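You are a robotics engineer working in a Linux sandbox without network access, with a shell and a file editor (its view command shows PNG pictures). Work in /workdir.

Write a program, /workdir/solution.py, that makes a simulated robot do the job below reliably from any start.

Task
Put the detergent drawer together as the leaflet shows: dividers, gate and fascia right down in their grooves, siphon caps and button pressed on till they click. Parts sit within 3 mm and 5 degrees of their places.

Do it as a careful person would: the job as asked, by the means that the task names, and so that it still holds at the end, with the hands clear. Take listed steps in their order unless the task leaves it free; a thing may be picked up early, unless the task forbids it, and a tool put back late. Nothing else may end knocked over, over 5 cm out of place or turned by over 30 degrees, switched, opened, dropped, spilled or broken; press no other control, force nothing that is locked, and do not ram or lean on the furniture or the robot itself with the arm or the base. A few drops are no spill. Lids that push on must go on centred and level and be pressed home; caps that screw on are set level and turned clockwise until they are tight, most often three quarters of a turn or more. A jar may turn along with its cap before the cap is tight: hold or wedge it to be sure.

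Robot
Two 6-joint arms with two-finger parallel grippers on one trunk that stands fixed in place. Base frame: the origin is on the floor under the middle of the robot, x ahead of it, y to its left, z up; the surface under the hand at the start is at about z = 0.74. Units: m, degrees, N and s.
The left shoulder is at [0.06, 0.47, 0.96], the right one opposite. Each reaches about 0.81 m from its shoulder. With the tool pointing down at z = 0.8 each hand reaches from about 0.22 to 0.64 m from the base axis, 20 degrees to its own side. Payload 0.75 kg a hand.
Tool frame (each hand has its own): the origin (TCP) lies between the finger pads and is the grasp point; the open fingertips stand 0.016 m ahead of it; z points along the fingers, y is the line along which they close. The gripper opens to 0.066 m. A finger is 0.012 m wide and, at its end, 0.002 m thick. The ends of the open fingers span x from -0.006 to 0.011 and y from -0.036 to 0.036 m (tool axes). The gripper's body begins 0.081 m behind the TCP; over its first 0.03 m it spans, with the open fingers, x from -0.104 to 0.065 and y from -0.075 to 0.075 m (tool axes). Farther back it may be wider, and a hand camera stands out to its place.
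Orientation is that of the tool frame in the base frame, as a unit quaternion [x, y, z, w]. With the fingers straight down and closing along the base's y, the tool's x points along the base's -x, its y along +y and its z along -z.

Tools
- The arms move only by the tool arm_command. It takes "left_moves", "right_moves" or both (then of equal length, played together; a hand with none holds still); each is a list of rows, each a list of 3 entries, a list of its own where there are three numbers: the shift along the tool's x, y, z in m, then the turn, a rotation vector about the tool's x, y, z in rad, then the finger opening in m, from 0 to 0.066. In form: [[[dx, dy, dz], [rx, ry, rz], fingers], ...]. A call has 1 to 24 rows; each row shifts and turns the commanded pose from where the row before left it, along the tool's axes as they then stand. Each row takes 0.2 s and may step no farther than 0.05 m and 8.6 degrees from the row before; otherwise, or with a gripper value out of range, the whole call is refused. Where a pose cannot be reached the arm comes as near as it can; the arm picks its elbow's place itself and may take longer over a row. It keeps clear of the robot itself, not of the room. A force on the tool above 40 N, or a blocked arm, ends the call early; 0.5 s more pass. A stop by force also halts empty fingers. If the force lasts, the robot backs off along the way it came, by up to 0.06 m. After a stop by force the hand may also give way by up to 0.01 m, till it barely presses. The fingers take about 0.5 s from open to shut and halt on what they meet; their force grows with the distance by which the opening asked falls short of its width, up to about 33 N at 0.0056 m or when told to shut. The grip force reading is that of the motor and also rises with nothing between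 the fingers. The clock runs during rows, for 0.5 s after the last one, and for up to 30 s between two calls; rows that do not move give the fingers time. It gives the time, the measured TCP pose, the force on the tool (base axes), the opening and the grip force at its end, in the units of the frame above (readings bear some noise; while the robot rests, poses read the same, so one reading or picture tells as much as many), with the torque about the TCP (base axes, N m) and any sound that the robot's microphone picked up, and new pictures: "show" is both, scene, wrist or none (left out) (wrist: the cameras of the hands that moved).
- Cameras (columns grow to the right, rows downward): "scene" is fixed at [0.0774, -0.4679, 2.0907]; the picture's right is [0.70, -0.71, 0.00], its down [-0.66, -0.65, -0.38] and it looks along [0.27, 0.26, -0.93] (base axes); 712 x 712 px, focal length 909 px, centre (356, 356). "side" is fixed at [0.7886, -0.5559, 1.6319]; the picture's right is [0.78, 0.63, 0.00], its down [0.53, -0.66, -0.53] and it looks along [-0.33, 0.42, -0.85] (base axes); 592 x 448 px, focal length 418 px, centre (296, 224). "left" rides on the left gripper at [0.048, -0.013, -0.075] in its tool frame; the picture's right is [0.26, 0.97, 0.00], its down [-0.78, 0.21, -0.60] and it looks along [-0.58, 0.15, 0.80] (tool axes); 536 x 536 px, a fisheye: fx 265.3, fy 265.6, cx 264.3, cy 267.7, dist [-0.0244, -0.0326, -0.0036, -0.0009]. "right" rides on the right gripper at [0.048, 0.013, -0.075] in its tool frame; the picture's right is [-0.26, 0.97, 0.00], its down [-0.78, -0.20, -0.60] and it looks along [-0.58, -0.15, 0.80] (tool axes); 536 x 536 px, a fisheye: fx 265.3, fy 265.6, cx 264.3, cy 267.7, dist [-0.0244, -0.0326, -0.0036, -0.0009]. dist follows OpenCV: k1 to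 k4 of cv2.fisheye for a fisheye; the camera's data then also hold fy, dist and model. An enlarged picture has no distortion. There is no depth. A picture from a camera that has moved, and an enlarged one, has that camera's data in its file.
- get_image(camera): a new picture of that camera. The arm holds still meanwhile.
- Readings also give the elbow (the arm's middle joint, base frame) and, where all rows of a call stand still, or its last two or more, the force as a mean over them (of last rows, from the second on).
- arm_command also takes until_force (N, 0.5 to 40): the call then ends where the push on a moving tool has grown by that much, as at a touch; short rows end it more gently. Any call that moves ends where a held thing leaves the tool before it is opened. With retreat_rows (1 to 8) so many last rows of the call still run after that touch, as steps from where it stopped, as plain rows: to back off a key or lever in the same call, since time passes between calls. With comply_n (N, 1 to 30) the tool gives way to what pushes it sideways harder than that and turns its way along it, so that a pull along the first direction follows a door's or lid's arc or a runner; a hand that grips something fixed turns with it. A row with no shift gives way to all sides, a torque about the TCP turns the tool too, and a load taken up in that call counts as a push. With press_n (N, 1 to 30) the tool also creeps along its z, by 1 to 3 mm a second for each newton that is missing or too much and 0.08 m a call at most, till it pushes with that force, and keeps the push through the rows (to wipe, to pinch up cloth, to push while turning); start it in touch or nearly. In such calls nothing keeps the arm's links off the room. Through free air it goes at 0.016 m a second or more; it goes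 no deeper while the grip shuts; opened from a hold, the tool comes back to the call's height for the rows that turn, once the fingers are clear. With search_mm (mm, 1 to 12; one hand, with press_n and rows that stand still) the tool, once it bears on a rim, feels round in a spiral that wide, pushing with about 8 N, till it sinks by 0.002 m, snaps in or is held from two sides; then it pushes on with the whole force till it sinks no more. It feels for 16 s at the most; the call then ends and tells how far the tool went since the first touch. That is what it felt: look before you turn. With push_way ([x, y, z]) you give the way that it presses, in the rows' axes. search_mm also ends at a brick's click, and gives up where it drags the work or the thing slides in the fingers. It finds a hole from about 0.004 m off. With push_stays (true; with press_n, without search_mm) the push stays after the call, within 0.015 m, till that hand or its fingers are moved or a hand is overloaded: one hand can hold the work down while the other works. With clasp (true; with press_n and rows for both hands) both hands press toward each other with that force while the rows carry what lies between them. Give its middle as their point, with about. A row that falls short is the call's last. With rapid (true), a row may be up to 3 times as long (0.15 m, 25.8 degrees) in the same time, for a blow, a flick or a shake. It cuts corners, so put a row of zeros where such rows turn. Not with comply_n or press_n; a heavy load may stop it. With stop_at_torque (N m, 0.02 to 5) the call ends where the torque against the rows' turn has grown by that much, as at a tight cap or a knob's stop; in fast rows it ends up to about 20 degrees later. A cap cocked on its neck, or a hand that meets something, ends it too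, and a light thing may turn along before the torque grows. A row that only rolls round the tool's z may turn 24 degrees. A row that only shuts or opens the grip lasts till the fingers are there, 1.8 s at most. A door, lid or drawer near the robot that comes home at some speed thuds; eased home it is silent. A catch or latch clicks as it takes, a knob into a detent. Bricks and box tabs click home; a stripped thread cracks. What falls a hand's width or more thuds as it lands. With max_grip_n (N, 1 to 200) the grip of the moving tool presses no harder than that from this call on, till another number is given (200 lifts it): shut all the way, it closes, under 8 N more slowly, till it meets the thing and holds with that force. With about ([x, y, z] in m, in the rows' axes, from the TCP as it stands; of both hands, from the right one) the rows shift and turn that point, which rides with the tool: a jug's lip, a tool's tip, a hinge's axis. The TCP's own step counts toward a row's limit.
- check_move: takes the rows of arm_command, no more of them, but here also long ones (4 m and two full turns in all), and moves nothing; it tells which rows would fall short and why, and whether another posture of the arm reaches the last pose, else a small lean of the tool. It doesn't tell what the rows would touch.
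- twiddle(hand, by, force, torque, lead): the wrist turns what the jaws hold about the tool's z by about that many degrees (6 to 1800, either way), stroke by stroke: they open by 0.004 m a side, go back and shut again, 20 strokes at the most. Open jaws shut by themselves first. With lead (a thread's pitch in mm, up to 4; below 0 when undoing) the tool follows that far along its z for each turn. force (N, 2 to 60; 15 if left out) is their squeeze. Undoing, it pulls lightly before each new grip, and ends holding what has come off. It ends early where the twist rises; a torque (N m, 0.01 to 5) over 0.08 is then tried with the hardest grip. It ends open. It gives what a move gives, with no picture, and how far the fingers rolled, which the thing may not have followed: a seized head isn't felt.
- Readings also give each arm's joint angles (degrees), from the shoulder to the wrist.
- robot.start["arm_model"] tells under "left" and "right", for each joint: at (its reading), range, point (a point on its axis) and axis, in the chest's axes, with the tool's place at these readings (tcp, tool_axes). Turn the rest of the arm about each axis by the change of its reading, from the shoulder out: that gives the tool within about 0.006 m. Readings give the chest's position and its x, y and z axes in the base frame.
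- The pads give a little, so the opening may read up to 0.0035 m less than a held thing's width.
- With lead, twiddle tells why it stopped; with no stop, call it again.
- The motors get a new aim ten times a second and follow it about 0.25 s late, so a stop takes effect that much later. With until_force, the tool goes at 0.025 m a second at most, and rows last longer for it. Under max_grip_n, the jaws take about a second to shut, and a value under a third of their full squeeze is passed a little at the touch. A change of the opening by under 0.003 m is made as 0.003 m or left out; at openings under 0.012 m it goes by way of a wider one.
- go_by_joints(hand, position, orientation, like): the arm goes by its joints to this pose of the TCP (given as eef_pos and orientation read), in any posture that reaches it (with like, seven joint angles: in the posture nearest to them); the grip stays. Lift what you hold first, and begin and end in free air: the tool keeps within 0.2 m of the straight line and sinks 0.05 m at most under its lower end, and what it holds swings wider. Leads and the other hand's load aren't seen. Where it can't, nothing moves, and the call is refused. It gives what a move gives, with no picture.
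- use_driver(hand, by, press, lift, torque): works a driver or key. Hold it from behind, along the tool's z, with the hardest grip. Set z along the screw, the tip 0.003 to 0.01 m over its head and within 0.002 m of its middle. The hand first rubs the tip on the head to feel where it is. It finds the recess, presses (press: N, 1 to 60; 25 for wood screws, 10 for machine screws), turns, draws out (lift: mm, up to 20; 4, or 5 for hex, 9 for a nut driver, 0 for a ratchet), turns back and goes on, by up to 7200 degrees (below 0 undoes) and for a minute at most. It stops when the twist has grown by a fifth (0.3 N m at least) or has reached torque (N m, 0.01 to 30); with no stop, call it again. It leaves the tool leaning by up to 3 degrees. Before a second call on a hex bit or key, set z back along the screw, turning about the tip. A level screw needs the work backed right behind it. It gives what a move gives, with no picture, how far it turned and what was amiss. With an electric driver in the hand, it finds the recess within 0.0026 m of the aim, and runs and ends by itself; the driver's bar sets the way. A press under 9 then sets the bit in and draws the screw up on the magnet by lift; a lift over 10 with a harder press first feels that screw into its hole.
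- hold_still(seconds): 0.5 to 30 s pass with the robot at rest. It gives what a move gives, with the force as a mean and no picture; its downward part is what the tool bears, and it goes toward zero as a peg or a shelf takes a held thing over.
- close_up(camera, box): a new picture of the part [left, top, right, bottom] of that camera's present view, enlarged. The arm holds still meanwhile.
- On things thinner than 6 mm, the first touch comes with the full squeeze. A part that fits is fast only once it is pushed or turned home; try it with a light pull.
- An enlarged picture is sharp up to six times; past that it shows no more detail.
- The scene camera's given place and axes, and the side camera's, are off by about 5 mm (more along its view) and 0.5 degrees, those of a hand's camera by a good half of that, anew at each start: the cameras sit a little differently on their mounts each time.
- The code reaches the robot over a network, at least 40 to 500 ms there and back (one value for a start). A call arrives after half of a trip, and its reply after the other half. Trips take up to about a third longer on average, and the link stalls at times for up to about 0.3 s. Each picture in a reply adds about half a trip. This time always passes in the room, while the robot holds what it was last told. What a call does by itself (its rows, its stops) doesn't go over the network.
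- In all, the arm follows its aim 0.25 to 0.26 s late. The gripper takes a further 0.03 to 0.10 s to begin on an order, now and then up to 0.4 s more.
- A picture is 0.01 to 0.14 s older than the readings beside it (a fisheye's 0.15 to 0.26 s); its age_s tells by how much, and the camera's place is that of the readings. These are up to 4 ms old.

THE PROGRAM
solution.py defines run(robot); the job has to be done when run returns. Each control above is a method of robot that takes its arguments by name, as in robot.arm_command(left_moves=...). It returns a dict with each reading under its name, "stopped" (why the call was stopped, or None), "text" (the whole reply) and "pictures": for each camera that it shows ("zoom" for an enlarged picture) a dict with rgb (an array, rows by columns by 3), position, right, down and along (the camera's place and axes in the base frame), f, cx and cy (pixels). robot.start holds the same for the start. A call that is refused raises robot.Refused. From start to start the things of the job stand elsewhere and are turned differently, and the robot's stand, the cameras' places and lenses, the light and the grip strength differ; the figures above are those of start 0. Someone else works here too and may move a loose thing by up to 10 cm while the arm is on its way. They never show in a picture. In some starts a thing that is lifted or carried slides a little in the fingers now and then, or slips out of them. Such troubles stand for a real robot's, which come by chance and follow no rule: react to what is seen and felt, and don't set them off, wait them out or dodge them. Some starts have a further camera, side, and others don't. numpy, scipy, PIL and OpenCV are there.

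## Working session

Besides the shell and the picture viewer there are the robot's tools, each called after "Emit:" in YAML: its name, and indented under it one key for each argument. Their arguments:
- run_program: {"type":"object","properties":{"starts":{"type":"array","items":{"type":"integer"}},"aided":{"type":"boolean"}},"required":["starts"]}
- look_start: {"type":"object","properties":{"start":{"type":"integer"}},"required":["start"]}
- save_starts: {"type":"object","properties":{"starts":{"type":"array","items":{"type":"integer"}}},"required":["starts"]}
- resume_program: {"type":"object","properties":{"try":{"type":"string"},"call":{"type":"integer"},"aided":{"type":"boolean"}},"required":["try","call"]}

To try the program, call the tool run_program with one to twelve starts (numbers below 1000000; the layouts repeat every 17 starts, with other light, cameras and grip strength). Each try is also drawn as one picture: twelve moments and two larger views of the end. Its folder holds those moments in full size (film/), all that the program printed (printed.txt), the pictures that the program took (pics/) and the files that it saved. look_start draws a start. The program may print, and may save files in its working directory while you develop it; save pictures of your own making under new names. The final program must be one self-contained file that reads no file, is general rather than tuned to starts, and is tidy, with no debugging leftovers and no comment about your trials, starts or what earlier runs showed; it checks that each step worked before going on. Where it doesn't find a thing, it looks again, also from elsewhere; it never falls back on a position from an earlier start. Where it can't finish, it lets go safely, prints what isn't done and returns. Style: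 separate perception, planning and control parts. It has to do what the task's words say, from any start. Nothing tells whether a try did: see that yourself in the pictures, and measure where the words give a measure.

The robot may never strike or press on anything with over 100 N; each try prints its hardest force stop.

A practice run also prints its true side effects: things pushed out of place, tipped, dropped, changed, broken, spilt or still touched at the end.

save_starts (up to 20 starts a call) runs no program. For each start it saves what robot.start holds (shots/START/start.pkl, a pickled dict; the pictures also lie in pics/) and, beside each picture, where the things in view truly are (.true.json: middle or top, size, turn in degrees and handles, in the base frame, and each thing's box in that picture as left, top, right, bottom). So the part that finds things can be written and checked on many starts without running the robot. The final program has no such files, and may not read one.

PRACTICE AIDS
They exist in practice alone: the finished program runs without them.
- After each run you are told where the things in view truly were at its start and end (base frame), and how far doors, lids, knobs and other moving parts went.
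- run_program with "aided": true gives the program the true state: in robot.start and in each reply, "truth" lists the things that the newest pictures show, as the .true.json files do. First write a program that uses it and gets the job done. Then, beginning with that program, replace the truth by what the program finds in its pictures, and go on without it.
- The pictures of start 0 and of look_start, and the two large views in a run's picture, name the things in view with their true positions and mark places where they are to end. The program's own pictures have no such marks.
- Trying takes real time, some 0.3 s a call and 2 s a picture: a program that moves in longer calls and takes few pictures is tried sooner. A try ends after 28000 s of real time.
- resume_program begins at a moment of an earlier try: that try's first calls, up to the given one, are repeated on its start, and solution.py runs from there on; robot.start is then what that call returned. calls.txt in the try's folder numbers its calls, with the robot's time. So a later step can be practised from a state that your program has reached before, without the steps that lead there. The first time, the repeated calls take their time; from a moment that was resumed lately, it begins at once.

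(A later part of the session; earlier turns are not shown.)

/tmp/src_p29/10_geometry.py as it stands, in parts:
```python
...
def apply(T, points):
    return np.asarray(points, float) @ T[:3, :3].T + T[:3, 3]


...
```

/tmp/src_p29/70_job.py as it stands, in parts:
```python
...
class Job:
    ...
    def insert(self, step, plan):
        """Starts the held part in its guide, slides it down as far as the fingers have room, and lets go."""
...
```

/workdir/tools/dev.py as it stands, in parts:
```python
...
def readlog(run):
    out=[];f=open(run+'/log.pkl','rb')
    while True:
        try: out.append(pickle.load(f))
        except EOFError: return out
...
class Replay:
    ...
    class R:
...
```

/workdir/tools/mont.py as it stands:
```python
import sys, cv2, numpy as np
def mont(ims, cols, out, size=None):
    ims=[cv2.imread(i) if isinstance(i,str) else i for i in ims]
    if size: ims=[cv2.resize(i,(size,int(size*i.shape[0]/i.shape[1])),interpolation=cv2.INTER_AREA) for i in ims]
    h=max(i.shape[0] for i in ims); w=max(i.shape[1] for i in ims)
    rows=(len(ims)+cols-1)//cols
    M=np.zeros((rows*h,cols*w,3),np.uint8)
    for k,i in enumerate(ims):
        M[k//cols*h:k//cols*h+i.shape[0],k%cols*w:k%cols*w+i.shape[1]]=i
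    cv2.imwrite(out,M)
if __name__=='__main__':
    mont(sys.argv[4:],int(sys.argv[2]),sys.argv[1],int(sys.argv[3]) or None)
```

Emit:
run_program:
  starts: [120,121,122,123,124,125,126,127]

```text
start 120: the program ran to its end; ended at 1001 s after 507 calls; force stops 0; side effects: none; picture: runs/047_start120/film.png
truly, at the start (base frame, m): detergent drawer middle [0.469, -0.045, 0.764], turned 58.0 degrees; long divider middle [0.574, -0.352, 0.771], turned -99.0 degrees; short divider middle [0.55, 0.217, 0.771], turned -88.0 degrees; short divider middle [0.553, 0.152, 0.771], turned -88.0 degrees; liquid gate middle [0.442, 0.18, 0.776], turned -88.0 degrees; softener cover middle [0.495, -0.339, 0.759], turned -99.0 degrees; drawer fascia middle [0.498, 0.283, 0.784], turned -88.0 degrees; siphon cap middle [0.372, -0.262, 0.754], turned 176.0 degrees; siphon cap middle [0.386, -0.297, 0.757], turned 26.0 degrees; release button middle [0.355, -0.371, 0.754], turned -66.0 degrees; divider board middle [0.5, 0.22, 0.75], turned -88.0 degrees; yellow t-shirt middle [0.725, 0.464, 0.775], its own corners (two of the hem, then the upper outer ends) [[0.73, 0.544, 0.742], [0.748, 0.468, 0.741], [0.627, 0.447, 0.741], [0.798, 0.524, 0.743]], the middle of its top edge [0.672, 0.372, 0.742], 17% lying open
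truly, at the end (base frame, m): detergent drawer middle [0.396, -0.07, 0.764], turned -111.0 degrees; long divider middle [0.396, -0.07, 0.766], turned -111.0 degrees; short divider middle [0.408, -0.116, 0.766], turned 68.0 degrees; short divider middle [0.435, -0.047, 0.766], turned 68.0 degrees; liquid gate middle [0.374, -0.05, 0.771], turned 69.0 degrees; softener cover middle [0.409, -0.115, 0.792], turned -111.0 degrees; drawer fascia middle [0.438, 0.04, 0.775], turned -111.0 degrees; siphon cap middle [0.394, -0.15, 0.766], turned -27.0 degrees; siphon cap middle [0.421, -0.081, 0.766], turned -70.0 degrees; release button middle [0.334, -0.152, 0.785], turned -111.0 degrees
The drawer is put together.

start 121: the program ran to its end; ended at 915 s after 469 calls; force stops 0; side effects: none; picture: runs/047_start121/film.png
truly, at the start (base frame, m): detergent drawer middle [0.501, -0.12, 0.764], turned -17.0 degrees; long divider middle [0.59, -0.431, 0.771], turned -93.0 degrees; short divider middle [0.519, 0.165, 0.771], turned -95.0 degrees; short divider middle [0.513, 0.101, 0.771], turned -95.0 degrees; liquid gate middle [0.406, 0.143, 0.776], turned -95.0 degrees; softener cover middle [0.528, -0.367, 0.759], turned -92.0 degrees; drawer fascia middle [0.511, 0.263, 0.784], turned -96.0 degrees; siphon cap middle [0.389, -0.355, 0.757], turned -49.0 degrees; siphon cap middle [0.303, -0.442, 0.748], turned 12.0 degrees; release button middle [0.401, -0.491, 0.757], turned -175.0 degrees; divider board middle [0.47, 0.175, 0.75], turned -95.0 degrees
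truly, at the end (base frame, m): detergent drawer middle [0.47, -0.099, 0.764], turned -49.0 degrees; long divider middle [0.47, -0.099, 0.766], turned -49.0 degrees; short divider middle [0.516, -0.109, 0.766], turned -48.0 degrees; short divider middle [0.467, -0.053, 0.766], turned -48.0 degrees; liquid gate middle [0.442, -0.109, 0.771], turned 131.0 degrees; softener cover middle [0.516, -0.109, 0.792], turned -49.0 degrees; drawer fascia middle [0.392, -0.01, 0.775], turned -49.0 degrees; siphon cap middle [0.54, -0.136, 0.766], turned 46.0 degrees; siphon cap middle [0.491, -0.081, 0.766], turned 176.0 degrees; release button middle [0.514, -0.191, 0.785], turned -49.0 degrees
The drawer is put together.

start 122: the program ran to its end; ended at 1188 s after 566 calls; force stops 0; side effects: none; picture: runs/047_start122/film.png
truly, at the start (base frame, m): detergent drawer middle [0.459, -0.142, 0.764], turned 178.0 degrees; long divider middle [0.556, -0.439, 0.771], turned -91.0 degrees; short divider middle [0.535, 0.117, 0.771], turned -90.0 degrees; short divider middle [0.535, 0.052, 0.771], turned -90.0 degrees; liquid gate middle [0.425, 0.084, 0.776], turned -90.0 degrees; softener cover middle [0.476, -0.437, 0.759], turned -91.0 degrees; drawer fascia middle [0.556, 0.274, 0.775], turned 97.0 degrees; siphon cap middle [0.356, -0.342, 0.757], turned -94.0 degrees; siphon cap middle [0.366, -0.424, 0.757], turned -126.0 degrees; release button middle [0.445, -0.557, 0.757], turned -63.0 degrees; divider board middle [0.485, 0.122, 0.75], turned -90.0 degrees; siphon board middle [0.471, -0.437, 0.751], turned -91.0 degrees; drawer leaflet middle [0.734, -0.198, 0.873], turned -90.0 degrees
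truly, at the end (base frame, m): detergent drawer middle [0.465, -0.108, 0.764], turned -2.0 degrees; long divider middle [0.465, -0.107, 0.766], turned -2.0 degrees; short divider middle [0.43, -0.078, 0.766], turned 178.0 degrees; short divider middle [0.504, -0.081, 0.766], turned 178.0 degrees; liquid gate middle [0.453, -0.135, 0.771], turned 178.0 degrees; softener cover middle [0.503, -0.081, 0.792], turned -2.0 degrees; drawer fascia middle [0.347, -0.104, 0.775], turned -2.0 degrees; siphon cap middle [0.467, -0.08, 0.766], turned -104.0 degrees; siphon cap middle [0.541, -0.082, 0.766], turned -2.0 degrees; release button middle [0.563, -0.139, 0.785], turned -2.0 degrees
the right arm was stopped: out of reach
The drawer is put together.

start 123: the program ran to its end; ended at 1104 s after 528 calls; force stops 0; side effects: none; picture: runs/047_start123/film.png
truly, at the start (base frame, m): detergent drawer middle [0.476, -0.039, 0.764], turned -138.0 degrees; long divider middle [0.491, -0.379, 0.771], turned -85.0 degrees; short divider middle [0.48, 0.217, 0.771], turned -92.0 degrees; short divider middle [0.478, 0.152, 0.771], turned -92.0 degrees; liquid gate middle [0.369, 0.187, 0.776], turned -92.0 degrees; softener cover middle [0.415, -0.381, 0.759], turned -102.0 degrees; drawer fascia middle [0.454, 0.334, 0.784], turned 98.0 degrees; siphon cap middle [0.357, -0.227, 0.757], turned -162.0 degrees; siphon cap middle [0.313, -0.299, 0.757], turned -99.0 degrees; release button middle [0.329, -0.45, 0.757], turned 147.0 degrees; divider board middle [0.43, 0.224, 0.75], turned -92.0 degrees; siphon board middle [0.418, -0.33, 0.751], turned -86.0 degrees
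truly, at the end (base frame, m): detergent drawer middle [0.4, -0.035, 0.764], turned -97.0 degrees; long divider middle [0.4, -0.035, 0.766], turned -97.0 degrees; short divider middle [0.423, -0.076, 0.766], turned 83.0 degrees; short divider middle [0.433, -0.002, 0.766], turned -97.0 degrees; liquid gate middle [0.373, -0.021, 0.771], turned 83.0 degrees; softener cover middle [0.424, -0.076, 0.792], turned 83.0 degrees; drawer fascia middle [0.415, 0.082, 0.775], turned -97.0 degrees; siphon cap middle [0.419, -0.113, 0.766], turned -8.0 degrees; siphon cap middle [0.428, -0.039, 0.766], turned -22.0 degrees; release button middle [0.361, -0.13, 0.785], turned -97.0 degrees
there is no way to get the fascia to its place
The drawer is put together.

start 124: the program ran to its end; ended at 1396 s after 637 calls; force stops 0; side effects: none; picture: runs/047_start124/film.png
truly, at the start (base frame, m): detergent drawer middle [0.503, -0.089, 0.764], turned -156.0 degrees; long divider middle [0.603, -0.345, 0.771], turned -77.0 degrees; short divider middle [0.591, 0.164, 0.771], turned -84.0 degrees; short divider middle [0.598, 0.099, 0.771], turned -84.0 degrees; liquid gate middle [0.485, 0.119, 0.776], turned -84.0 degrees; softener cover middle [0.555, -0.44, 0.759], turned 91.0 degrees; drawer fascia middle [0.467, 0.327, 0.749], turned -99.0 degrees; siphon cap middle [0.401, -0.344, 0.757], turned 22.0 degrees; siphon cap middle [0.431, -0.419, 0.757], turned 25.0 degrees; release button middle [0.478, -0.517, 0.748], turned 4.0 degrees; divider board middle [0.541, 0.163, 0.75], turned -84.0 degrees; siphon board middle [0.52, -0.363, 0.751], turned -77.0 degrees
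truly, at the end (base frame, m): detergent drawer middle [0.513, -0.068, 0.764], turned -6.0 degrees; long divider middle [0.513, -0.068, 0.766], turned -6.0 degrees; short divider middle [0.48, -0.036, 0.766], turned 174.0 degrees; short divider middle [0.554, -0.044, 0.766], turned 174.0 degrees; liquid gate middle [0.501, -0.095, 0.771], turned 174.0 degrees; softener cover middle [0.555, -0.045, 0.792], turned -6.0 degrees; drawer fascia middle [0.396, -0.056, 0.775], turned -6.0 degrees; siphon cap middle [0.591, -0.049, 0.766], turned 71.0 degrees; siphon cap middle [0.517, -0.041, 0.766], turned 52.0 degrees; release button middle [0.609, -0.107, 0.785], turned -6.0 degrees
The drawer is put together.

start 125: the program ran to its end; ended at 1190 s after 525 calls; force stops 0; side effects: none; picture: runs/047_start125/film.png
truly, at the start (base frame, m): detergent drawer middle [0.455, -0.014, 0.764], turned -157.0 degrees; long divider middle [0.521, -0.377, 0.771], turned 84.0 degrees; short divider middle [0.533, 0.214, 0.771], turned -90.0 degrees; short divider middle [0.533, 0.149, 0.771], turned -90.0 degrees; liquid gate middle [0.423, 0.181, 0.776], turned -90.0 degrees; softener cover middle [0.472, -0.316, 0.759], turned -100.0 degrees; drawer fascia middle [0.508, 0.247, 0.784], turned 95.0 degrees; siphon cap middle [0.376, -0.264, 0.757], turned -16.0 degrees; siphon cap middle [0.4, -0.333, 0.757], turned -97.0 degrees; release button middle [0.382, -0.404, 0.757], turned -134.0 degrees; siphon board middle [0.467, -0.315, 0.751], turned -100.0 degrees; divider board middle [0.483, 0.219, 0.75], turned -90.0 degrees
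truly, at the end (base frame, m): detergent drawer middle [0.415, -0.045, 0.764], turned -88.0 degrees; long divider middle [0.415, -0.046, 0.766], turned -88.0 degrees; short divider middle [0.444, -0.083, 0.766], turned -88.0 degrees; short divider middle [0.442, -0.008, 0.766], turned -88.0 degrees; liquid gate middle [0.386, -0.036, 0.771], turned 92.0 degrees; softener cover middle [0.444, -0.083, 0.792], turned -88.0 degrees; drawer fascia middle [0.411, 0.073, 0.775], turned -88.0 degrees; siphon cap middle [0.445, -0.119, 0.766], turned -5.0 degrees; siphon cap middle [0.443, -0.045, 0.766], turned -20.0 degrees; release button middle [0.39, -0.145, 0.785], turned -88.0 degrees
the cap is not where it was
The drawer is put together.

start 126: the program ran to its end; ended at 936 s after 462 calls; force stops 0; side effects: none; picture: runs/047_start126/film.png
truly, at the start (base frame, m): detergent drawer middle [0.451, -0.022, 0.764], turned 8.0 degrees; long divider middle [0.583, -0.301, 0.771], turned -86.0 degrees; short divider middle [0.516, 0.27, 0.771], turned -78.0 degrees; short divider middle [0.529, 0.206, 0.771], turned -78.0 degrees; liquid gate middle [0.415, 0.215, 0.776], turned -78.0 degrees; softener cover middle [0.513, -0.195, 0.759], turned 88.0 degrees; drawer fascia middle [0.453, 0.326, 0.784], turned -78.0 degrees; siphon cap middle [0.366, -0.212, 0.755], turned -173.0 degrees; siphon cap middle [0.403, -0.278, 0.757], turned 19.0 degrees; release button middle [0.407, -0.35, 0.757], turned 91.0 degrees; divider board middle [0.466, 0.264, 0.75], turned -78.0 degrees; siphon board middle [0.498, -0.307, 0.751], turned -86.0 degrees
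truly, at the end (base frame, m): detergent drawer middle [0.453, -0.045, 0.764], turned -74.0 degrees; long divider middle [0.453, -0.046, 0.766], turned -74.0 degrees; short divider middle [0.47, -0.003, 0.766], turned -73.0 degrees; short divider middle [0.491, -0.074, 0.766], turned 107.0 degrees; liquid gate middle [0.423, -0.044, 0.771], turned -74.0 degrees; softener cover middle [0.491, -0.073, 0.792], turned 106.0 degrees; drawer fascia middle [0.42, 0.068, 0.775], turned -74.0 degrees; siphon cap middle [0.501, -0.109, 0.766], turned -5.0 degrees; siphon cap middle [0.48, -0.038, 0.766], turned -26.0 degrees; release button middle [0.454, -0.148, 0.785], turned -74.0 degrees
The drawer is put together.

start 127: the program ran to its end; ended at 1333 s after 605 calls; force stops 0; side effects: none; picture: runs/047_start127/film.png
truly, at the start (base frame, m): detergent drawer middle [0.449, -0.004, 0.764], turned -99.0 degrees; long divider middle [0.477, -0.29, 0.771], turned -88.0 degrees; short divider middle [0.42, 0.249, 0.771], turned -89.0 degrees; short divider middle [0.421, 0.184, 0.771], turned -89.0 degrees; liquid gate middle [0.31, 0.215, 0.776], turned -89.0 degrees; softener cover middle [0.393, -0.221, 0.759], turned 90.0 degrees; drawer fascia middle [0.369, 0.316, 0.784], turned -89.0 degrees; siphon cap middle [0.295, -0.18, 0.757], turned -47.0 degrees; siphon cap middle [0.296, -0.282, 0.757], turned 143.0 degrees; release button middle [0.404, -0.403, 0.757], turned -68.0 degrees; divider board middle [0.37, 0.254, 0.75], turned -89.0 degrees; siphon board middle [0.392, -0.293, 0.751], turned -88.0 degrees; drawer leaflet middle [0.679, 0.007, 0.873], turned -92.0 degrees
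truly, at the end (base frame, m): detergent drawer middle [0.318, -0.009, 0.764], turned -92.0 degrees; long divider middle [0.318, -0.009, 0.766], turned -92.0 degrees; short divider middle [0.345, -0.048, 0.766], turned 88.0 degrees; short divider middle [0.348, 0.026, 0.766], turned 88.0 degrees; liquid gate middle [0.29, 0.002, 0.771], turned -92.0 degrees; softener cover middle [0.345, -0.047, 0.792], turned -92.0 degrees; drawer fascia middle [0.322, 0.109, 0.775], turned -92.0 degrees; siphon cap middle [0.346, -0.011, 0.766], turned -63.0 degrees; siphon cap middle [0.343, -0.085, 0.766], turned -111.0 degrees; release button middle [0.286, -0.107, 0.785], turned -92.0 degrees; divider board middle [0.37, 0.254, 0.75], turned -89.0 degrees
the long divider does not enter its guide
The drawer is put together.
```

```bash
cd /workdir; cat tools/n.sh tools/seg.sh; grep -n "TROUBLE" runs/047_*/notes.txt | cut -c1-170; grep -c "left the tool" runs/047_*/calls.txt
```

```text
#!/bin/bash
# n.sh RUN FROM TO : condensed notes
awk -v a=${2:-0} -v b=${3:-99999} '{c=substr($1,2)+0; if($1 ~ /^\[[0-9]/){k=(c>=a&&c<=b)} if(k)print}' /workdir/runs/$1/notes.txt | grep -v "${X:-  aim\|find\| look \|in hand\|checkpoint [^t]\|mount\|cap end\|survey}" | sed 's/np.float64//g; s/  */ /g; s/\([0-9]\.[0-9][0-9][0-9]\)[0-9]*/\1/g' | cut -c1-${W:-170}
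#!/bin/bash
# seg.sh RUN from-pattern to-pattern
sed -n "/$2/,/$3/p" /workdir/runs/$1/notes.txt | grep -v "  aim \|find \|survey\|in hand \[0. 0" | sed -E 's/np.float64//g; s/ +/ /g; s/look ([0-9]+) \[[^]]*\]/look \1/' | cut -c1-${W:-150}
runs/047_start122/notes.txt:232:[222 484s] TROUBLE the right arm was stopped: out of reach
runs/047_start123/notes.txt:424:[436 918s] TROUBLE there is no way to get the fascia to its place
runs/047_start125/notes.txt:213:[207 494s] TROUBLE the cap is not where it was
runs/047_start127/notes.txt:246:[179 353s] TROUBLE the long divider does not enter its guide
runs/047_start120/calls.txt:0
runs/047_start121/calls.txt:0
runs/047_start122/calls.txt:0
runs/047_start123/calls.txt:0
runs/047_start124/calls.txt:0
runs/047_start125/calls.txt:0
runs/047_start126/calls.txt:0
runs/047_start127/calls.txt:0
```

```bash
cd /workdir; tools/n.sh 047_start122 208 235; echo; tools/n.sh 047_start123 420 460; echo; tools/n.sh 047_start125 196 215; echo; X="  aim\|find\| look \|checkpoint [^t]\|mount\|cap end\|survey\|in hand" tools/n.sh 047_start127 30 215 | cut -c1-130 | head -120
```

```text
[208 452s] off seat gate 0.42 [-0.05 -0.02 -0.12] -0.050
[212 461s] pressed 6 0.0 [ 0.36 0.12 -4.25] [-0.85 -1.06 7.79] proud -0.5
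[216 465s] off seat gate 0.44 [-0.09 -0.02 -0.15] -0.111
[216 465s] next cap -3.9 -4.2 best -2.9
[222 484s] STOPPED right None [ 3. -1. -4.] ["right hand out of reach, approached as far as the arm can: row 5 (row 5: the arm would meet the robot's body; short by 0.012
[222 484s] TROUBLE the right arm was stopped: out of reach
[222 484s] checkpoint trouble
[235 499s] next cap -3.8 -4.2 best -2.9

[422 886s] off seat button 0.51 [-0.15 -0.14 1.68] 1.752
[426 896s] SOUND ['heard: snap']
[426 896s] pressed 9 0.0 [ 1.42 1.1 -6.79] [-0.7 -1.14 9.76] proud -0.3
[430 900s] off seat button 0.46 [-0.09 -0.16 0.15] 0.228
[430 900s] next fascia -3.1 -3.1 best -2.8
[436 918s] next fascia None -inf best -inf
[436 918s] TROUBLE there is no way to get the fascia to its place
[436 918s] checkpoint trouble
[446 928s] next fascia None -inf best -inf
[449 953s] take fascia left -4.62 lean 45.0 [-21.83 58.5 27.8 ] 0.033 0.013
[456 968s] gripped [ 0.44 -1.8 -0.43] 0.032
[459 971s] set down at [0.45 0.25 0.75] [0. 0. 1.]

[197 469s] pressed 6 12.0 [ 1.64 -2.05 -4.37] [ 0.34 -0.35 7.57] proud -0.4
[201 474s] off seat gate 0.44 [ 0.12 -0.05 -0.06] 0.097
[201 474s] next cap -3.6 -4.7 best -3.3
[207 494s] TROUBLE the cap is not where it was
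[207 494s] checkpoint trouble

[32 81s] gripped [0.06 0.14 0.04] 0.002
[37 90s] rel [-6.43 -4.48 30.64 -6.39 -5.67 26.41] 13.2
[37 90s] try 1 [111.5 0. 0. ] False
[39 94s] rel [-6.85 0.03 7.9 -6.8 -0.57 12.55] 0.8
[43 102s] rel [-4.66 -0.01 2.05 -4.55 0.2 9.14] 0.9
[45 105s] rel [ 1.34 -0.31 -8.36 1.46 -0.64 -1.1 ] 1.5
[47 108s] rel [ 1.34 0.12 -8.64 1.49 0.42 -0.51] 1.7
[53 118s] watched [-0.02 0.04 -0.3 -0.05 -0.1 -0.03] [60. 58. 57. 56. 50. 48. 46. 45. 44. 43. 42. 27.]
[53 118s] rel [-7.29 0.93 31.21 -7.24 0.06 36.08] 12.7
[53 118s] try 2 [111.5 0. 0. ] True
[56 125s] watched [-0.14 -0.12 0.83 -0.1 -0.02 -0.01] [54. 49. 48. 46. 44. 39. 38. 37. 36. 35. 30. 21.]
[56 125s] rel [-7.09 -0.61 6.54 -7.03 -1.25 11.77] 1.7
[59 131s] watched [ 0.05 0.01 -0.46 -0.04 -0.63 -0.05] [54. 51. 51. 49. 47. 43. 40. 40. 37. 36. 32. 23.]
[59 131s] rel [-3.65 0.03 3.94 -3.61 0.21 8.07] 1.0
[62 136s] watched [-0.08 0.01 -0.19 0.02 0.11 0.03] [46. 43. 42. 41. 39. 33. 32. 31. 30. 29. 28. 20.]
[62 136s] rel [ 1.52 -0.27 -7.78 1.62 -1.58 -1.03] 2.1
[65 141s] watched [-0.05 0.02 -0.43 0.03 -0.09 0.02] [49. 45. 45. 44. 40. 36. 33. 33. 33. 32. 30. 20.]
[65 141s] rel [ 1.49 0.13 -7.27 1.63 -0.2 0.63] 0.8
[69 149s] watched [ 0.01 0.06 -0.5 -0.01 -0.1 -0.02] [60. 56. 55. 54. 47. 44. 43. 42. 42. 41. 40. 24.]
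[69 149s] rel [-3.25 -0.2 29.77 -3.2 0.18 34.39] 13.7
[69 149s] try 3 [111.5 0. 0. ] True
[72 155s] watched [-0.21 -0.11 0.91 -0.06 0.26 0.02] [56. 52. 50. 49. 46. 41. 40. 39. 38. 37. 32. 19.]
[72 155s] rel [-6.42 -1.65 7.03 -6.29 -1.83 14.68] 1.3
[75 160s] watched [ 0.08 0.05 -0.73 -0.01 -0.38 -0.03] [50. 45. 45. 43. 39. 37. 35. 34. 34. 34. 33. 29.]
[75 160s] rel [-1.71 -1.09 3.35 -1.66 -2. 7.99] 0.8
[78 165s] watched [-0.12 -0.04 0.24 -0.03 0.08 0.01] [52. 48. 47. 46. 39. 37. 36. 35. 35. 34. 31. 21.]
[78 165s] rel [ 1.47 -0.3 -8.35 1.61 -3.31 -1.05] 3.0
[81 170s] watched [-0.11 -0.01 -0.05 0.02 0.18 0.04] [48. 44. 43. 42. 39. 36. 32. 31. 31. 30. 29. 20.]
[81 170s] rel [ 1.36 0.01 -8.57 1.53 -1.87 -0.09] 3.3
[85 178s] watched [-0.01 0.06 -0.73 0. -0.08 -0. ] [58. 54. 53. 53. 47. 41. 40. 40. 40. 39. 38. 28.]
[85 178s] rel [-8.15 1.86 31.82 -8.1 1. 36.73] 14.0
[85 178s] try 4 [111.5 0. 0. ] True
[88 184s] watched [-0.12 -0.04 0.18 -0.06 -0.04 -0.01] [56. 53. 52. 51. 48. 43. 42. 41. 41. 38. 31. 21.]
[88 184s] rel [-10.14 3.02 11.99 -10.03 2.87 18.8 ] 2.2
[93 194s] watched [-0.01 -0.04 0.14 -0.09 -0.56 -0.07] [54. 50. 49. 48. 44. 42. 40. 37. 37. 36. 29. 26.]
[93 194s] rel [-5.95 1.74 2.52 -5.89 1.33 7.54] 0.7
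[96 199s] watched [-0.12 -0.01 -0.17 0. 0.03 0.02] [49. 46. 45. 44. 41. 37. 35. 34. 34. 34. 32. 23.]
[96 199s] rel [-2.33 0.46 -8.7 -2.19 -0.36 -0.88] 3.1
[100 207s] watched [ 0.01 0.07 -0.69 0.03 0.04 0.02] [53. 51. 49. 49. 46. 42. 41. 41. 40. 40. 40. 34.]
[100 207s] rel [-7.11 -1.31 30.09 -7.07 -1.51 34.45] 13.6
[100 207s] try 5 [111.5 0. 0. ] True
[103 213s] watched [-0.08 -0.03 0.02 -0.06 -0.25 -0.03] [54. 50. 48. 45. 41. 39. 38. 37. 35. 34. 31. 23.]
[103 213s] rel [-9.93 0.14 10.64 -9.88 -0.67 15.28] 1.4
[109 225s] watched [-1.38 -0.49 4.78 -0.33 0.9 -0.03] [53. 49. 47. 45. 40. 38. 37. 35. 31. 28. 24. 19.]
[109 225s] rel [-5.52 -0.21 -2.89 -5.46 -0.75 2.26] 3.5
[113 233s] watched [-0.1 -0.01 0.08 -0.03 -0.09 -0.02] [57. 53. 52. 51. 49. 48. 43. 42. 42. 41. 36. 27.]
[113 233s] rel [-6.16 -1.67 2.39 -6.03 -1.14 10.11] 1.0
[116 238s] watched [-0.27 -0.14 0.95 -0.06 0.17 0.02] [51. 47. 45. 44. 42. 40. 37. 34. 33. 33. 32. 22.]
[116 238s] rel [-2.76 -1.91 -9.09 -2.53 -1.6 1.06] 4.0
[120 246s] watched [ 0.12 0.11 -1.06 -0.01 -0.36 -0.04] [60. 58. 57. 56. 51. 48. 47. 46. 45. 44. 44. 37.]
[120 246s] rel [-3.92 1.75 30.85 -3.88 2.1 35.13] 14.0
[120 246s] try 6 [111.5 0. 0. ] True
[123 252s] watched [-0.01 -0.04 0.04 -0.12 -0.55 -0.08] [53. 49. 48. 48. 45. 43. 41. 39. 38. 37. 33. 26.]
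[123 252s] rel [-6.02 1.08 10.74 -5.95 1.13 16.36] 1.4
[127 260s] watched [-0.04 -0.01 0.01 -0.03 -0.2 -0.03] [57. 54. 53. 51. 49. 47. 42. 42. 40. 39. 33. 26.]
[127 260s] rel [-1.65 0.82 0.43 -1.56 0.38 6.52] 0.7
[130 265s] watched [-0.26 0.04 -0.22 0.03 0.09 0. ] [47. 43. 43. 40. 40. 38. 34. 33. 31. 29. 27. 19.]
[130 265s] rel [ 1.83 0.19 -8.12 1.97 -0.87 -0.15] 2.3
[134 273s] watched [ 0.13 0.04 -0.59 -0.07 -0.56 -0.07] [61. 58. 58. 56. 52. 51. 47. 45. 45. 44. 44. 30.]
[134 273s] rel [-4.09 -2.67 30.17 -4.07 -3.9 33.31] 11.9
[134 273s] try 7 [111.5 0. 0. ] True
[137 278s] watched [-0.45 -0.13 1.16 -0.01 0.78 0.08] [56. 53. 53. 52. 48. 46. 42. 40. 39. 38. 35. 25.]
[137 278s] rel [-5.25 -2.94 8.83 -4.99 -2.56 19.49] 1.9
[142 288s] watched [ 0.01 0.06 -0.63 -0. -0.29 -0.03] [64. 59. 58. 57. 54. 52. 47. 46. 45. 44. 39. 24.]
[142 288s] rel [-0.31 -2.75 3.96 -0.29 -3.19 6.9 ] 1.0
[145 293s] watched [ 0.21 0.12 -1.24 -0.01 -0.46 -0.05] [56. 52. 51. 50. 48. 42. 40. 39. 38. 35. 27. 19.]
[145 293s] rel [ 8.97 -3.68 2.12 9.29 -4.52 -9.96] 7.6
[148 298s] watched [-0.19 -0.1 0.95 -0.09 0.2 -0.01] [50. 46. 46. 45. 40. 36. 35. 34. 33. 27. 26. 19.]
[148 298s] rel [ 10.17 -2.01 1.16 10.58 -1.6 -12.32] 8.0
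[151 302s] watched [ 0.02 0.01 0. -0.03 -0.11 -0.03] [49. 45. 44. 44. 43. 40. 36. 35. 34. 32. 21. -5.]
[151 302s] rel [ 10.33 -2.04 1.08 10.81 -0.93 -13.46] 8.1
[154 306s] watched [ 0.01 -0. 0.09 -0.07 -0.19 -0.06] [51. 47. 47. 46. 45. 37. 36. 35. 34. 31. 22. -4.]
[154 306s] rel [ 9.91 -1.69 1.04 10.4 -0.39 -13.58] 7.8
[158 313s] watched [-0.04 0.08 -0.71 -0.01 0.02 -0.02] [66. 61. 60. 59. 58. 56. 50. 50. 49. 48. 47. 34.]
[158 313s] rel [-10.07 1.9 31.86 -10.03 0.82 36.04] 13.8
[158 313s] try 8 [111.5 0. 0. ] True
[161 319s] watched [-0.12 -0.03 0.03 -0.08 -0.14 -0.04] [57. 53. 52. 51. 49. 46. 42. 42. 40. 39. 35. 24.]
[161 319s] rel [-9.89 2.46 9.21 -9.86 2.76 13.12] 1.6
[168 333s] watched [-0.1 -0.05 0.03 -0.03 -0.18 0. ] [59. 55. 54. 54. 52. 51. 45. 43. 42. 41. 39. 28.]
[168 333s] rel [-7.84 1.64 1.43 -7.77 2.14 7.05] 1.2
[171 338s] watched [-0.1 0.01 -0.22 0.02 -0.03 0.01] [51. 48. 47. 46. 45. 43. 37. 35. 33. 32. 31. 19.]
[171 338s] rel [-2.18 2.53 -7. -2.06 2.75 0.32] 0.7
[174 342s] watched [-0.12 -0.01 -0.19 -0.01 -0.1 0. ] [57. 53. 53. 52. 51. 46. 41. 40. 39. 38. 29. 23.]
[174 342s] rel [-2.39 3.4 -6.61 -2.27 3.85 0.74] 1.8
[177 346s] watched [-0.2 -0.01 -0.17 0. 0. 0.02] [57. 53. 53. 52. 52. 48. 44. 43. 41. 41. 35. 22.]
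[177 346s] rel [-2.94 3.89 -7.12 -2.76 4.03 1.73] 2.0
[179 353s] TROUBLE the long divider does not enter its guide
[179 353s] checkpoint trouble
[190 371s] next long divider -2.2 -2.2 best -0.7
[196 404s] watched [-0.5 -0.42 5.06 -0.24 0.67 -0.11] [55. 51. 49. 47. 46. 41. 38. 37. 35. 35. 29. 22.]
[196 404s] rel [-4.45 1.19 33.71 -4.09 0.26 21.09] 16.5
[196 404s] try 9 [111.5 0. 0. ] True
[199 411s] watched [-0.31 -0.08 0.42 -0.07 0.17 -0.01] [62. 58. 57. 57. 55. 52. 50. 44. 43. 42. 36. 23.]
[199 411s] rel [-5.35 -0.96 3.81 -5.31 -1.63 7.79] 2.2
[203 419s] watched [-0.11 0. -0.1 -0.02 -0.05 -0.02] [60. 56. 55. 54. 53. 52. 49. 43. 40. 39. 37. 21.]
[203 419s] rel [-4.67 -0.58 2.85 -4.6 -0.09 8.27] 0.9
[206 424s] watched [-0.2 -0.02 0.03 -0.04 0.09 -0.02] [53. 49. 48. 48. 47. 42. 37. 35. 33. 32. 30. 14.]
[206 424s] rel [ 1.62 -0.04 -8.34 1.7 -1.29 -2.42] 1.7
[206 424s] down 0.000
[208 431s] rel [ -0.15 -0.02 -42.49 -0.15 0.03 -43.15] 25.0
[212 440s] off seat long divider 0.59 [-0.14 0.08 -0.13] -0.030
[212 440s] next short divider -2.5 -2.5 best -1.0
```

```bash
cd /workdir; cat src/60_arm.py; cat exp/entries.py | head -40
```

```text
# ======================================================================================
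# Control: one arm
# ======================================================================================

class Arm:
    """Moves one tool to true poses, through its calibration and against its joints' friction."""

    def __init__(self, robot, side):
        self.robot, self.side = robot, side
        start, model = robot.start, robot.start["arm_model"][side]
        self.kinematics = Kinematics(model, np.array(start["chest position"]))
        reading = pose(start[side + "_eef_pos"], Rotation.from_matrix(np.transpose(model["tool_axes"])).as_matrix())
        self.q = self.kinematics.solve(reading)
        self.calibration = Calibration(self.kinematics, self.q)
        self.frame = Frame(reading)
        self.camera = HandCamera(robot, side, self.frame, reading)
        self.command, self.anchored, self.reply = reading, False, start
        self.opening = self.width = min(start[side + "_width"], WIDEST)
        self.holds, self.held_width, self.heard_click, self.trim = None, 0.0, False, np.zeros(6)
        inward = rot(Z, -92 if side == "left" else 92)
        self.rest = pose(self.kinematics.shoulder + inward @ (0.25, 0, 0.11), inward @ DOWN)
        self.bound_for, self.snags, self.partner = self.rest, [], None

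    def tool(self):
        return self.frame.T

    def view(self, points):
        view = self.camera.view(points, self.width)
        view.blockers.append(Body(hand_shapes(self.partner.width), self.partner.frame))
        return view

    def loosen(self):
        """Lets fits move the tool as far as the calibration is in doubt; tells that covariance."""
        doubt = self.calibration.uncertainty()
        self.frame.expected, self.frame.information = self.tool().copy(), np.linalg.inv(doubt)
        return doubt

    def force(self):
        return np.array(self.reply.get(self.side + "_mean force", self.reply[self.side + "_wrist_force"]))

    def take_reading(self, reading):
        self.q = self.kinematics.solve(reading)
        self.calibration.move_to(self.q)
        self.frame.T = self.calibration.true_pose(self.q)

    def reading_for(self, T):
        return self.kinematics.forward(self.calibration.joints_for(T))

    def _read(self, reply):
        self.reply, self.width = reply, reply[self.side + "_width"]
        self.heard_click |= any(line.startswith("heard") and ("snap" in line or "click" in line)
                                for line in reply["text"].splitlines())
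        if "heard" in reply["text"]: note("SOUND", [l for l in reply["text"].splitlines() if "heard" in l])  #DEV
        R = Rotation.from_quat(reply[self.side + "_orientation"]).as_matrix()
        self.take_reading(pose(reply[self.side + "_eef_pos"], R))

    def _call(self, rows, **options):
        """Plays rows, and raises Trouble unless they ran to their end."""
        self._read(self.robot.arm_command(**{self.side + "_moves": rows}, **options))
        if self.reply["stopped"] or "out of reach" in self.reply["text"]:
            note("STOPPED", self.side, self.reply["stopped"], self.force(), [l for l in self.reply["text"].splitlines() if "reach" in l])  #DEV
            self.command, self.anchored = self.kinematics.forward(self.q), False
            raise Trouble("the %s arm was stopped: %s" % (self.side, self.reply["stopped"] or "out of reach"))

    def has(self, width):
        """Whether the shut fingers hold something about that wide."""
        return max(0.0007, width - 0.0045) < self.width < width + 0.003

    def send(self, commands, **options):
        """Takes the commanded pose through these poses, one a row as far as their steps allow."""
        rows, ends = [], [self.command]
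        for goal in commands:
            start = ends[-1]
            distance, angle = gap(start, goal)
            count = int(max(distance / 0.048, angle / 8.3)) + 1
            for k in range(count):
                end = between(start, goal, (k + 1) / count)
                step = np.round(difference(ends[-1], end), 4)
                rows.append([step[:3].tolist(), step[3:].tolist(), self.opening])
                ends.append(nudged(ends[-1], step))
        for first in range(0, len(rows), 24):
            self.command = ends[min(first + 24, len(rows))]
            self._call(rows[first:first + 24], **options)

    def grip(self, opening):
        self.opening = float(np.clip(opening, 0, WIDEST))
        self.send([self.command] * 2)

    def softness(self, q):
        """For each joint: how far it sags from its command, and how far friction makes it trail."""
        T, points, _ = self.kinematics.links(q)
        lever = norm((0.6 * points[3] + 0.4 * T[:3, 3] - points[0])[:2])
        return (np.radians([0, 2.5 * lever - 0.2, 0.5, 0, 0.05, 0]),
                np.radians([0.12, 1.3 * lever + 0.08, 0.4, 0.15, 0.15, 0.05]))

    def anchor(self):
        """Gives the arm its present pose as an absolute command, from which rows can be counted."""
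        T = self.kinematics.forward(self.q - self.softness(self.q)[0])
        self._read(self.robot.go_by_joints(hand=self.side, position=T[:3, 3].tolist(),
                                           orientation=Rotation.from_matrix(T[:3, :3]).as_quat().tolist(),
                                           like=self.reply[self.side + "_joint angles"]))
        self.command, self.anchored = T, True

    def can_follow(self, path):
        return self.kinematics.slack(np.array(path), 9).min() >= min(1.5, self.kinematics.slack(self.q, 9) - 1)

    def follow(self, path, ease=True, exact=True):
        """Goes through joint postures, one a row, and then eases the strain on the joints."""
        end, path = self.kinematics.forward(path[-1]), self.kinematics.drawn_in(path)
        if exact and (np.array(gap(end, self.kinematics.forward(path[-1]))) > (0.001, 0.5)).any():
            raise Trouble("the %s arm does not reach so far" % self.side)
        ways = np.clip(np.diff(np.vstack([self.q, path]), axis=0) * len(path) / np.radians(0.06), -1, 1)
        strained = [(self.q, 0.7 * ways[0]), *zip(path, ways)]
        if ease:
            strained += [strained[-1]] * 2 + [(path[-1], 0)]
        commands = []
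        for q, way in strained:
            sag, drag = self.softness(q)
            commands.append(self.kinematics.forward(q - sag + way * drag))
        self.send(commands)

    def line(self, goal, speed=0.06, exact=True):
        """Takes the tool along a straight line, at about this speed."""
        start = self.tool()
        distance, angle = gap(start, goal)
        count = int(max(distance, np.radians(angle) * 0.25) / (0.2 * speed)) + 1
        path = [self.calibration.joints_for(between(start, goal, (k + 1) / count)) for k in range(count)]
        self.follow(path, exact=exact)

    def lift(self, height, speed=0.06):
        """Raises the tool, as nearly straight up as the arm can."""
        self.line(shifted(self.tool(), height * Z), speed, exact=False)

    def aim(self, goal, way, point, gain, back=0.012):
        """Backs off, comes onto the goal along a way, and trims the next try by the miss of a point of the tool."""
        target = turned(shifted(goal, self.trim[:3]), exp_rot(self.trim[3:]), apply(goal, point) + self.trim[:3])
        distances = np.r_[back, np.linspace(back, 0, int(back / 0.003) + 1)]
        self.follow([self.calibration.joints_for(shifted(target, -d * way)) for d in distances], ease=False)
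        miss = np.r_[apply(goal, point) - apply(self.tool(), point), log_rot(goal[:3, :3] @ self.tool()[:3, :3].T)]
        note("  aim", miss / MM_DEG, self.force())  #DEV
        self.trim = np.clip(self.trim + gain * miss, -6 * MM_DEG * (1, 1, 1, 0.3, 0.3, 0.3), 6 * MM_DEG * (1, 1, 1, 0.3, 0.3, 0.3))
        return miss[:3]

    def as_read(self, shift):
        return self.reading_for(shifted(self.tool(), shift))[:3, 3] - self.reading_for(self.tool())[:3, 3]

    def advance(self, shift, speed=0.01):
        """Goes on by a shift, leaving the strain in the joints as it is."""
        shift = self.as_read(shift)
        count = int(norm(shift) / (0.2 * speed)) + 1
        self.send([shifted(self.command, shift * (k + 1) / count) for k in range(count)])

    def press(self, force, seconds):
        """Pushes straight down with this force."""
        way = self.as_read(-0.01 * Z)
        self.anchored = False
        self.send([self.command] * int(seconds / 0.2), press_n=force,
                  push_way=unit(way @ self.command[:3, :3]).tolist())
import sys,re,glob,numpy as np,collections
np.set_printoptions(precision=1,suppress=True,linewidth=200)
tot=collections.defaultdict(lambda:[0,0,0])
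for run in sorted(sum([glob.glob('runs/%s*'%a) for a in sys.argv[1:]],[])):
    try: L=open(run+'/notes.txt').read().splitlines()
    except: continue
    name=None;att=[];cur=None
    def flush(ok):
        global att
        if att:
            tot[name][0]+=1;tot[name][1]+=len(att)==1 and ok;tot[name][2]+=ok
            if len(att)>1 or not ok or len(att[0])>3: print(run[5:],name,'OK' if ok else 'FAIL',' | '.join(' '.join('%.1f,%.1f'%(-r[2],-r[5]) for r in a[1:]) for a in att))
        att=[]
    for l in L:
        m=re.match(r'\[\d+ \d+s\] (.*)',l)
        if not m: continue
        t=m.group(1)
        if t.startswith('next'): flush(False);name=re.match(r'next ([a-z ]+?) (None|-?\d)',t).group(1)
        elif t.startswith('rel'):
            r=np.array(t[t.index('[')+1:t.index(']')].split(),float)
            if r[2]>20 and min(r[2],r[5])>20: att.append([r]);
            elif att:
                if r[2]>1.5 and len(att[-1])==1: att[-1][0]=r
                else: att[-1].append(r)
        elif t.startswith('checkpoint released'): flush(True)
        elif t.startswith('TROUBLE'): flush(False);print(run[5:],'   T:',t[8:],l.split(']')[0][1:])
print(dict(tot))
```

```bash
cd /workdir; python3 exp/entries.py 045 047 039 | cut -c1-230
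```

```text
039_start100    T: the cap is not where it was 273 621s
039_start100 fascia OK 10.1,1.2 12.5,3.7 46.0,45.6
039_start101 short divider FAIL 6.6,0.7 8.1,1.8 12.1,13.2 | 8.0,0.4 | 9.0,4.1 16.7,17.2 | 6.5,1.4 6.9,2.1 | 6.7,1.3 8.6,3.1 15.6,15.9 | 17.6,-6.3 | 
039_start101    T: the short divider is not the right way round in the fingers 201 431s
039_start101    T: there is no way to get the short divider to its place 211 444s
039_start101    T: there is no way to get the short divider to its place 220 444s
039_start101    T: there is no way to get the short divider to its place 229 444s
039_start101    T: there is no way to get the short divider to its place 236 444s
039_start101    T: there is no way to get the short divider to its place 243 444s
039_start101    T: there is no room to lay down the short divider 250 444s
039_start101    T: there is no room to lay down the short divider 257 444s
039_start101    T: there is no room to lay down the short divider 266 444s
039_start86    T: the left arm cannot go that way 87 180s
039_start89 short divider OK 7.1,1.3 9.3,4.8 43.0,42.6
039_start89 gate OK -1.4,-5.9 5.0,0.1 4.5,0.2 5.8,0.6 6.3,0.7 | 6.2,1.1 7.9,2.8 41.8,42.5
039_start92 cap OK 1.1,1.1 8.1,8.1 9.7,9.7
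039_start96 gate OK 4.8,0.2 5.0,0.2 4.7,-0.3 4.5,-0.7 | 4.7,-0.5 7.4,2.3 44.2,44.1
039_start97    T: the right arm was stopped: stopped in row 10 (right hand): the held thing left the tool; the commanded pose is now the measured one 35 79s
039_start97 short divider OK -0.6,-5.4 4.7,-0.3 5.2,-0.1 5.2,-0.6 5.9,-0.5 | 4.7,-0.0 5.7,0.6 5.9,0.4 6.3,0.6 | 5.9,1.1 5.9,0.6 6.0,0.3 6.9,1.0 | 4.8,0.2 5.5,0.4 5.7,0.4 6.1,0.2 | 6.3,1.6 40.9,41.1
039_start97    T: the cap is not where it was 364 756s
039_start98 short divider OK -1.1,-5.7 8.1,4.1 42.4,42.6
039_start98 gate OK -1.2,-5.9 7.0,2.3 42.9,42.8
045_start103 cap OK -0.1,-0.1 -0.1,-0.1 | 6.2,6.2 20.6,20.6
045_start103    T: the left arm was stopped: stopped in row 10 (left hand): the held thing left the tool; the commanded pose is now the measured one 490 1173s
045_start103    T: the fingers do not get to the fascia 514 1231s
045_start103    T: the fingers do not get to the fascia 542 1294s
045_start103    T: there is no way to get the fascia to its place 571 1376s
045_start103    T: there is no way to get the fascia to its place 595 1457s
045_start103    T: there is no way to get the fascia to its place 619 1539s
045_start106 gate OK -1.3,-5.9 6.2,1.1 6.7,1.5 42.8,42.5
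045_start108 gate OK 5.7,0.6 5.1,-0.2 4.5,-0.9 4.3,-1.4 | 0.8,-1.9 -2.8,-7.1 8.2,3.6 43.8,44.0
045_start108 cap OK -1.4,-1.4 4.9,4.9 19.1,19.1
045_start113 long divider OK -0.1,-7.4 8.7,0.5 | 9.4,1.9 43.2,43.5
045_start113 short divider OK -0.1,-5.3 -3.2,-7.3 -2.8,-7.9 6.3,1.1 7.7,2.4 43.8,42.9
045_start114 long divider OK -1.2,-6.4 9.1,2.8 43.6,42.9
045_start114    T: the short divider is not where it was 69 171s
045_start114    T: the short divider is not where it was 88 219s
045_start114 short divider OK -1.5,-6.1 4.8,0.1 4.5,-0.7 3.6,-1.9 3.2,-2.9 | 6.8,2.4 43.6,44.3
045_start114 short divider OK 5.8,0.2 6.5,0.8 6.1,0.4 6.0,0.5 | 7.9,2.9 43.2,43.1
045_start114 gate OK 5.8,0.8 6.5,1.3 7.1,1.6 44.5,44.4
045_start117    T: the fascia is not where it was 475 1105s
045_start118    T: the left arm was stopped: stopped in row 20 (left hand): the held thing left the tool; the commanded pose is now the measured one 500 1224s
045_start118    T: there is no way to get the fascia to its place 516 1253s
045_start118    T: there is no way to get the fascia to its place 531 1274s
045_start118    T: there is no way to get the fascia to its place 544 1274s
045_start118    T: there is no way to get the fascia to its place 553 1274s
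045_start118    T: there is no way to get the fascia to its place 562 1274s
047_start120 short divider OK -1.1,-5.7 5.6,0.8 6.3,1.4 6.1,0.9 5.8,-0.2 | 8.2,3.5 44.0,43.9
047_start122 long divider OK -1.4,-8.3 9.0,2.0 43.6,43.6
047_start122 gate OK -1.0,-5.9 5.4,-0.2 6.4,0.5 5.9,-0.1 6.1,-0.2 | 7.1,2.9 43.9,42.1
047_start122    T: the right arm was stopped: out of reach 222 484s
047_start122 fascia OK -0.1,-13.2 7.1,-3.9 | 0.8,-16.9 -4.1,-11.8 -2.1,-9.7 -3.7,-12.3 14.5,5.5 46.5,47.5
047_start123 long divider OK -0.9,-7.0 8.3,1.4 8.7,1.5 10.6,1.5 | 9.1,1.9 43.0,44.5
047_start123 gate OK -0.2,-4.6 -2.6,-7.0 7.2,2.3 43.0,42.9
047_start123    T: there is no way to get the fascia to its place 436 918s
047_start124 long divider OK 7.4,0.5 8.4,1.5 41.7,43.8
047_start124 short divider OK -1.2,-5.4 0.6,-3.5 0.6,-3.4 | 8.3,3.3 30.9,30.8
047_start124 gate OK 5.1,0.2 5.3,0.2 5.4,0.1 6.1,0.6 | 9.0,4.2 42.7,42.6
047_start124 button OK 0.2,0.2 0.2,0.2 | -1.0,-1.0 0.4,0.4 6.0,6.0 9.8,9.8
047_start125 short divider OK 5.0,0.4 4.5,-0.5 4.7,-0.3 3.8,-0.7 | 7.9,3.1 42.4,42.5
047_start125    T: the cap is not where it was 207 494s
047_start126 short divider OK -1.2,-5.6 6.5,1.8 43.6,43.4
047_start127 long divider FAIL 8.4,1.1 8.6,0.5 | 7.8,1.0 7.3,-0.6 | 8.3,1.1 8.6,0.1 | 8.7,0.9 | 2.9,-2.3 -2.4,-10.1 9.1,-1.1 | -0.4,-6.5 8.1,0.1 | -1.2,12.3 -1.1,13.5 -1.0,13.6 | -1.4,-7.0 7.0,-0.3 6.6,-0.7 7.1,-1.7
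047_start127    T: the long divider does not enter its guide 179 353s
047_start127 gate OK -0.8,-5.5 5.0,0.8 6.7,2.4 42.4,43.0
{'long divider': [25, 22, 24], 'short divider': [47, 40, 46], 'gate': [23, 18, 23], 'cap': [46, 45, 46], 'cover': [23, 23, 23], 'button': [23, 22, 23], 'fascia': [21, 20, 21]}
```

```bash
cd /workdir; cat > /tmp/a.py <<'EOF'
import sys;sys.path.insert(0,'tools')
from dev import *
from scipy.spatial.transform import Rotation as R
L=readlog('runs/'+sys.argv[1]);side=sys.argv[2];prev=None
for i in range(int(sys.argv[3]),int(sys.argv[4])):
    n,kw,r,_=L[i]
    if n=='arm_command' and side+'_moves' in kw:
        p=np.array(r[side+'_eef_pos']);q=R.from_quat(r[side+'_orientation'])
        rows=kw[side+'_moves']
        if prev: print(i,len(rows),'cmd',(prev[1].apply(np.sum([x[0] for x in rows],0))*1e3).round(1),'went',((p-prev[0])*1e3).round(1),'rot',np.degrees((q*prev[1].inv()).as_rotvec()).round(2),'F',r[side+'_wrist_force'],r[side+'_width'],r[side+'_joint angles'])
        prev=p,q
EOF
python3 /tmp/a.py 047_start127 right 38 86
```

```text
40 7 cmd [-0.4 -3.2 -4.3] went [-0.5 -3.2 -7. ] rot [ 0.31 -0.13 -0.34] F [7.9, 8.3, -2.7] 0.002 [45.9, 45.3, 0.0, 65.1, 12.4, 54.0, 138.1]
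41 7 cmd [-0.2 -0.2  1.4] went [-0.8  0.3  1.6] rot [0.02 0.29 0.21] F [7.5, 8.6, -3.4] 0.002 [45.9, 45.2, 0.0, 65.0, 12.8, 54.4, 137.7]
42 7 cmd [ 0.2 -0.4  0.7] went [1.1 0.2 0.4] rot [ 0.32 -0.2   0.05] F [7.6, 7.9, -3.0] 0.002 [45.8, 45.2, 0.0, 65.1, 12.8, 54.1, 137.6]
44 7 cmd [ -1.6  -7.7 -11.2] went [ -1.8  -6.2 -10.4] rot [-0.09 -0.1   0.14] F [8.2, 8.5, -1.6] 0.002 [45.5, 44.8, 0.0, 67.9, 13.4, 51.8, 136.3]
46 2 cmd [-0.2 -0.1 -3. ] went [ 0.6 -0.5  0.3] rot [ 0.24 -0.07 -0.17] F [6.7, 6.9, -2.3] 0.002 [45.4, 44.7, 0.0, 68.1, 13.5, 51.5, 136.2]
48 8 cmd [-0.5  1.4 15.6] went [ 0.  -0.2 17.8] rot [-0.25  0.08  0.09] F [-0.7, -1.5, -0.9] 0.002 [45.4, 43.3, 0.0, 66.9, 12.9, 54.3, 137.0]
49 6 cmd [ 1.3  8.7 19.2] went [ 1.4  8.8 19.3] rot [-0.48  0.03 -0.01] F [-1.9, -3.1, -1.9] 0.002 [46.0, 43.8, 0.0, 62.1, 11.8, 58.7, 139.0]
54 7 cmd [  0.5  -0.9 -16.4] went [ -1.    0.1 -22.6] rot [0.17 0.15 0.03] F [7.9, 8.4, -2.2] 0.002 [46.1, 45.2, 0.0, 64.0, 12.5, 55.3, 138.0]
57 7 cmd [ 0.2 -3.5 -3.3] went [ 0.6 -3.4 -3.8] rot [ 0.25  0.12 -0.3 ] F [7.8, 8.5, -1.4] 0.002 [45.7, 45.0, 0.0, 65.2, 12.8, 54.4, 137.6]
60 9 cmd [ -2.   -9.1 -13.1] went [ -3.   -7.5 -10.7] rot [ 0.16 -0.21  0.21] F [6.2, 8.2, -2.7] 0.002 [45.3, 44.2, 0.0, 69.0, 13.7, 51.3, 136.0]
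63 2 cmd [-0.2 -0.1 -3. ] went [ 0.8 -0.7  0.6] rot [ 0.31 -0.15 -0.18] F [5.9, 6.8, -1.7] 0.002 [45.3, 44.1, 0.0, 69.2, 13.7, 51.1, 136.0]
66 8 cmd [-1.3  1.3 17.1] went [-0.4 -1.2 18.2] rot [-0.41 -0.08  0.14] F [-3.0, -4.0, -2.2] 0.002 [45.3, 42.4, 0.0, 68.6, 12.9, 53.5, 136.9]
67 6 cmd [ 0.   7.4 18.3] went [ 1.2  6.7 16.9] rot [-0.32  0.09 -0.4 ] F [-2.5, -4.1, -1.6] 0.002 [45.8, 42.4, 0.0, 65.0, 11.8, 57.0, 138.9]
70 7 cmd [  1.4  -0.5 -15.9] went [ -1.5   2.4 -20.2] rot [0.6  0.17 0.2 ] F [6.8, 7.1, -2.2] 0.002 [45.9, 43.9, 0.0, 66.4, 12.9, 53.8, 137.7]
73 7 cmd [-0.4 -4.2 -4.6] went [-0.4 -3.9 -5.7] rot [-0.35 -0.    0.16] F [8.1, 7.8, -2.4] 0.002 [45.7, 43.8, 0.0, 67.7, 13.0, 53.0, 137.1]
76 8 cmd [ -1.8  -8.6 -12.5] went [ -2.1  -6.4 -10.4] rot [ 0.41 -0.3   0.12] F [7.5, 7.9, -1.4] 0.002 [45.3, 43.3, 0.0, 70.9, 13.9, 50.1, 135.5]
79 2 cmd [-0.1 -0.1 -3. ] went [ 0.7 -0.7  0.3] rot [ 0.08 -0.06 -0.17] F [3.5, 4.0, -1.4] 0.002 [45.2, 43.1, 0.0, 71.2, 14.0, 49.8, 135.5]
82 8 cmd [-1.4  2.6 17.2] went [-0.2 -0.8 16.7] rot [-0.17  0.03 -0.08] F [2.6, 2.8, -0.4] 0.002 [45.2, 41.7, 0.0, 70.4, 13.3, 52.2, 136.3]
83 7 cmd [ 4.2 10.3 19.6] went [ 4.7 10.3 21.6] rot [-0.68  0.5  -0.27] F [-2.4, -2.7, -2.0] 0.002 [45.7, 42.8, 0.0, 63.8, 11.9, 58.1, 139.0]
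```

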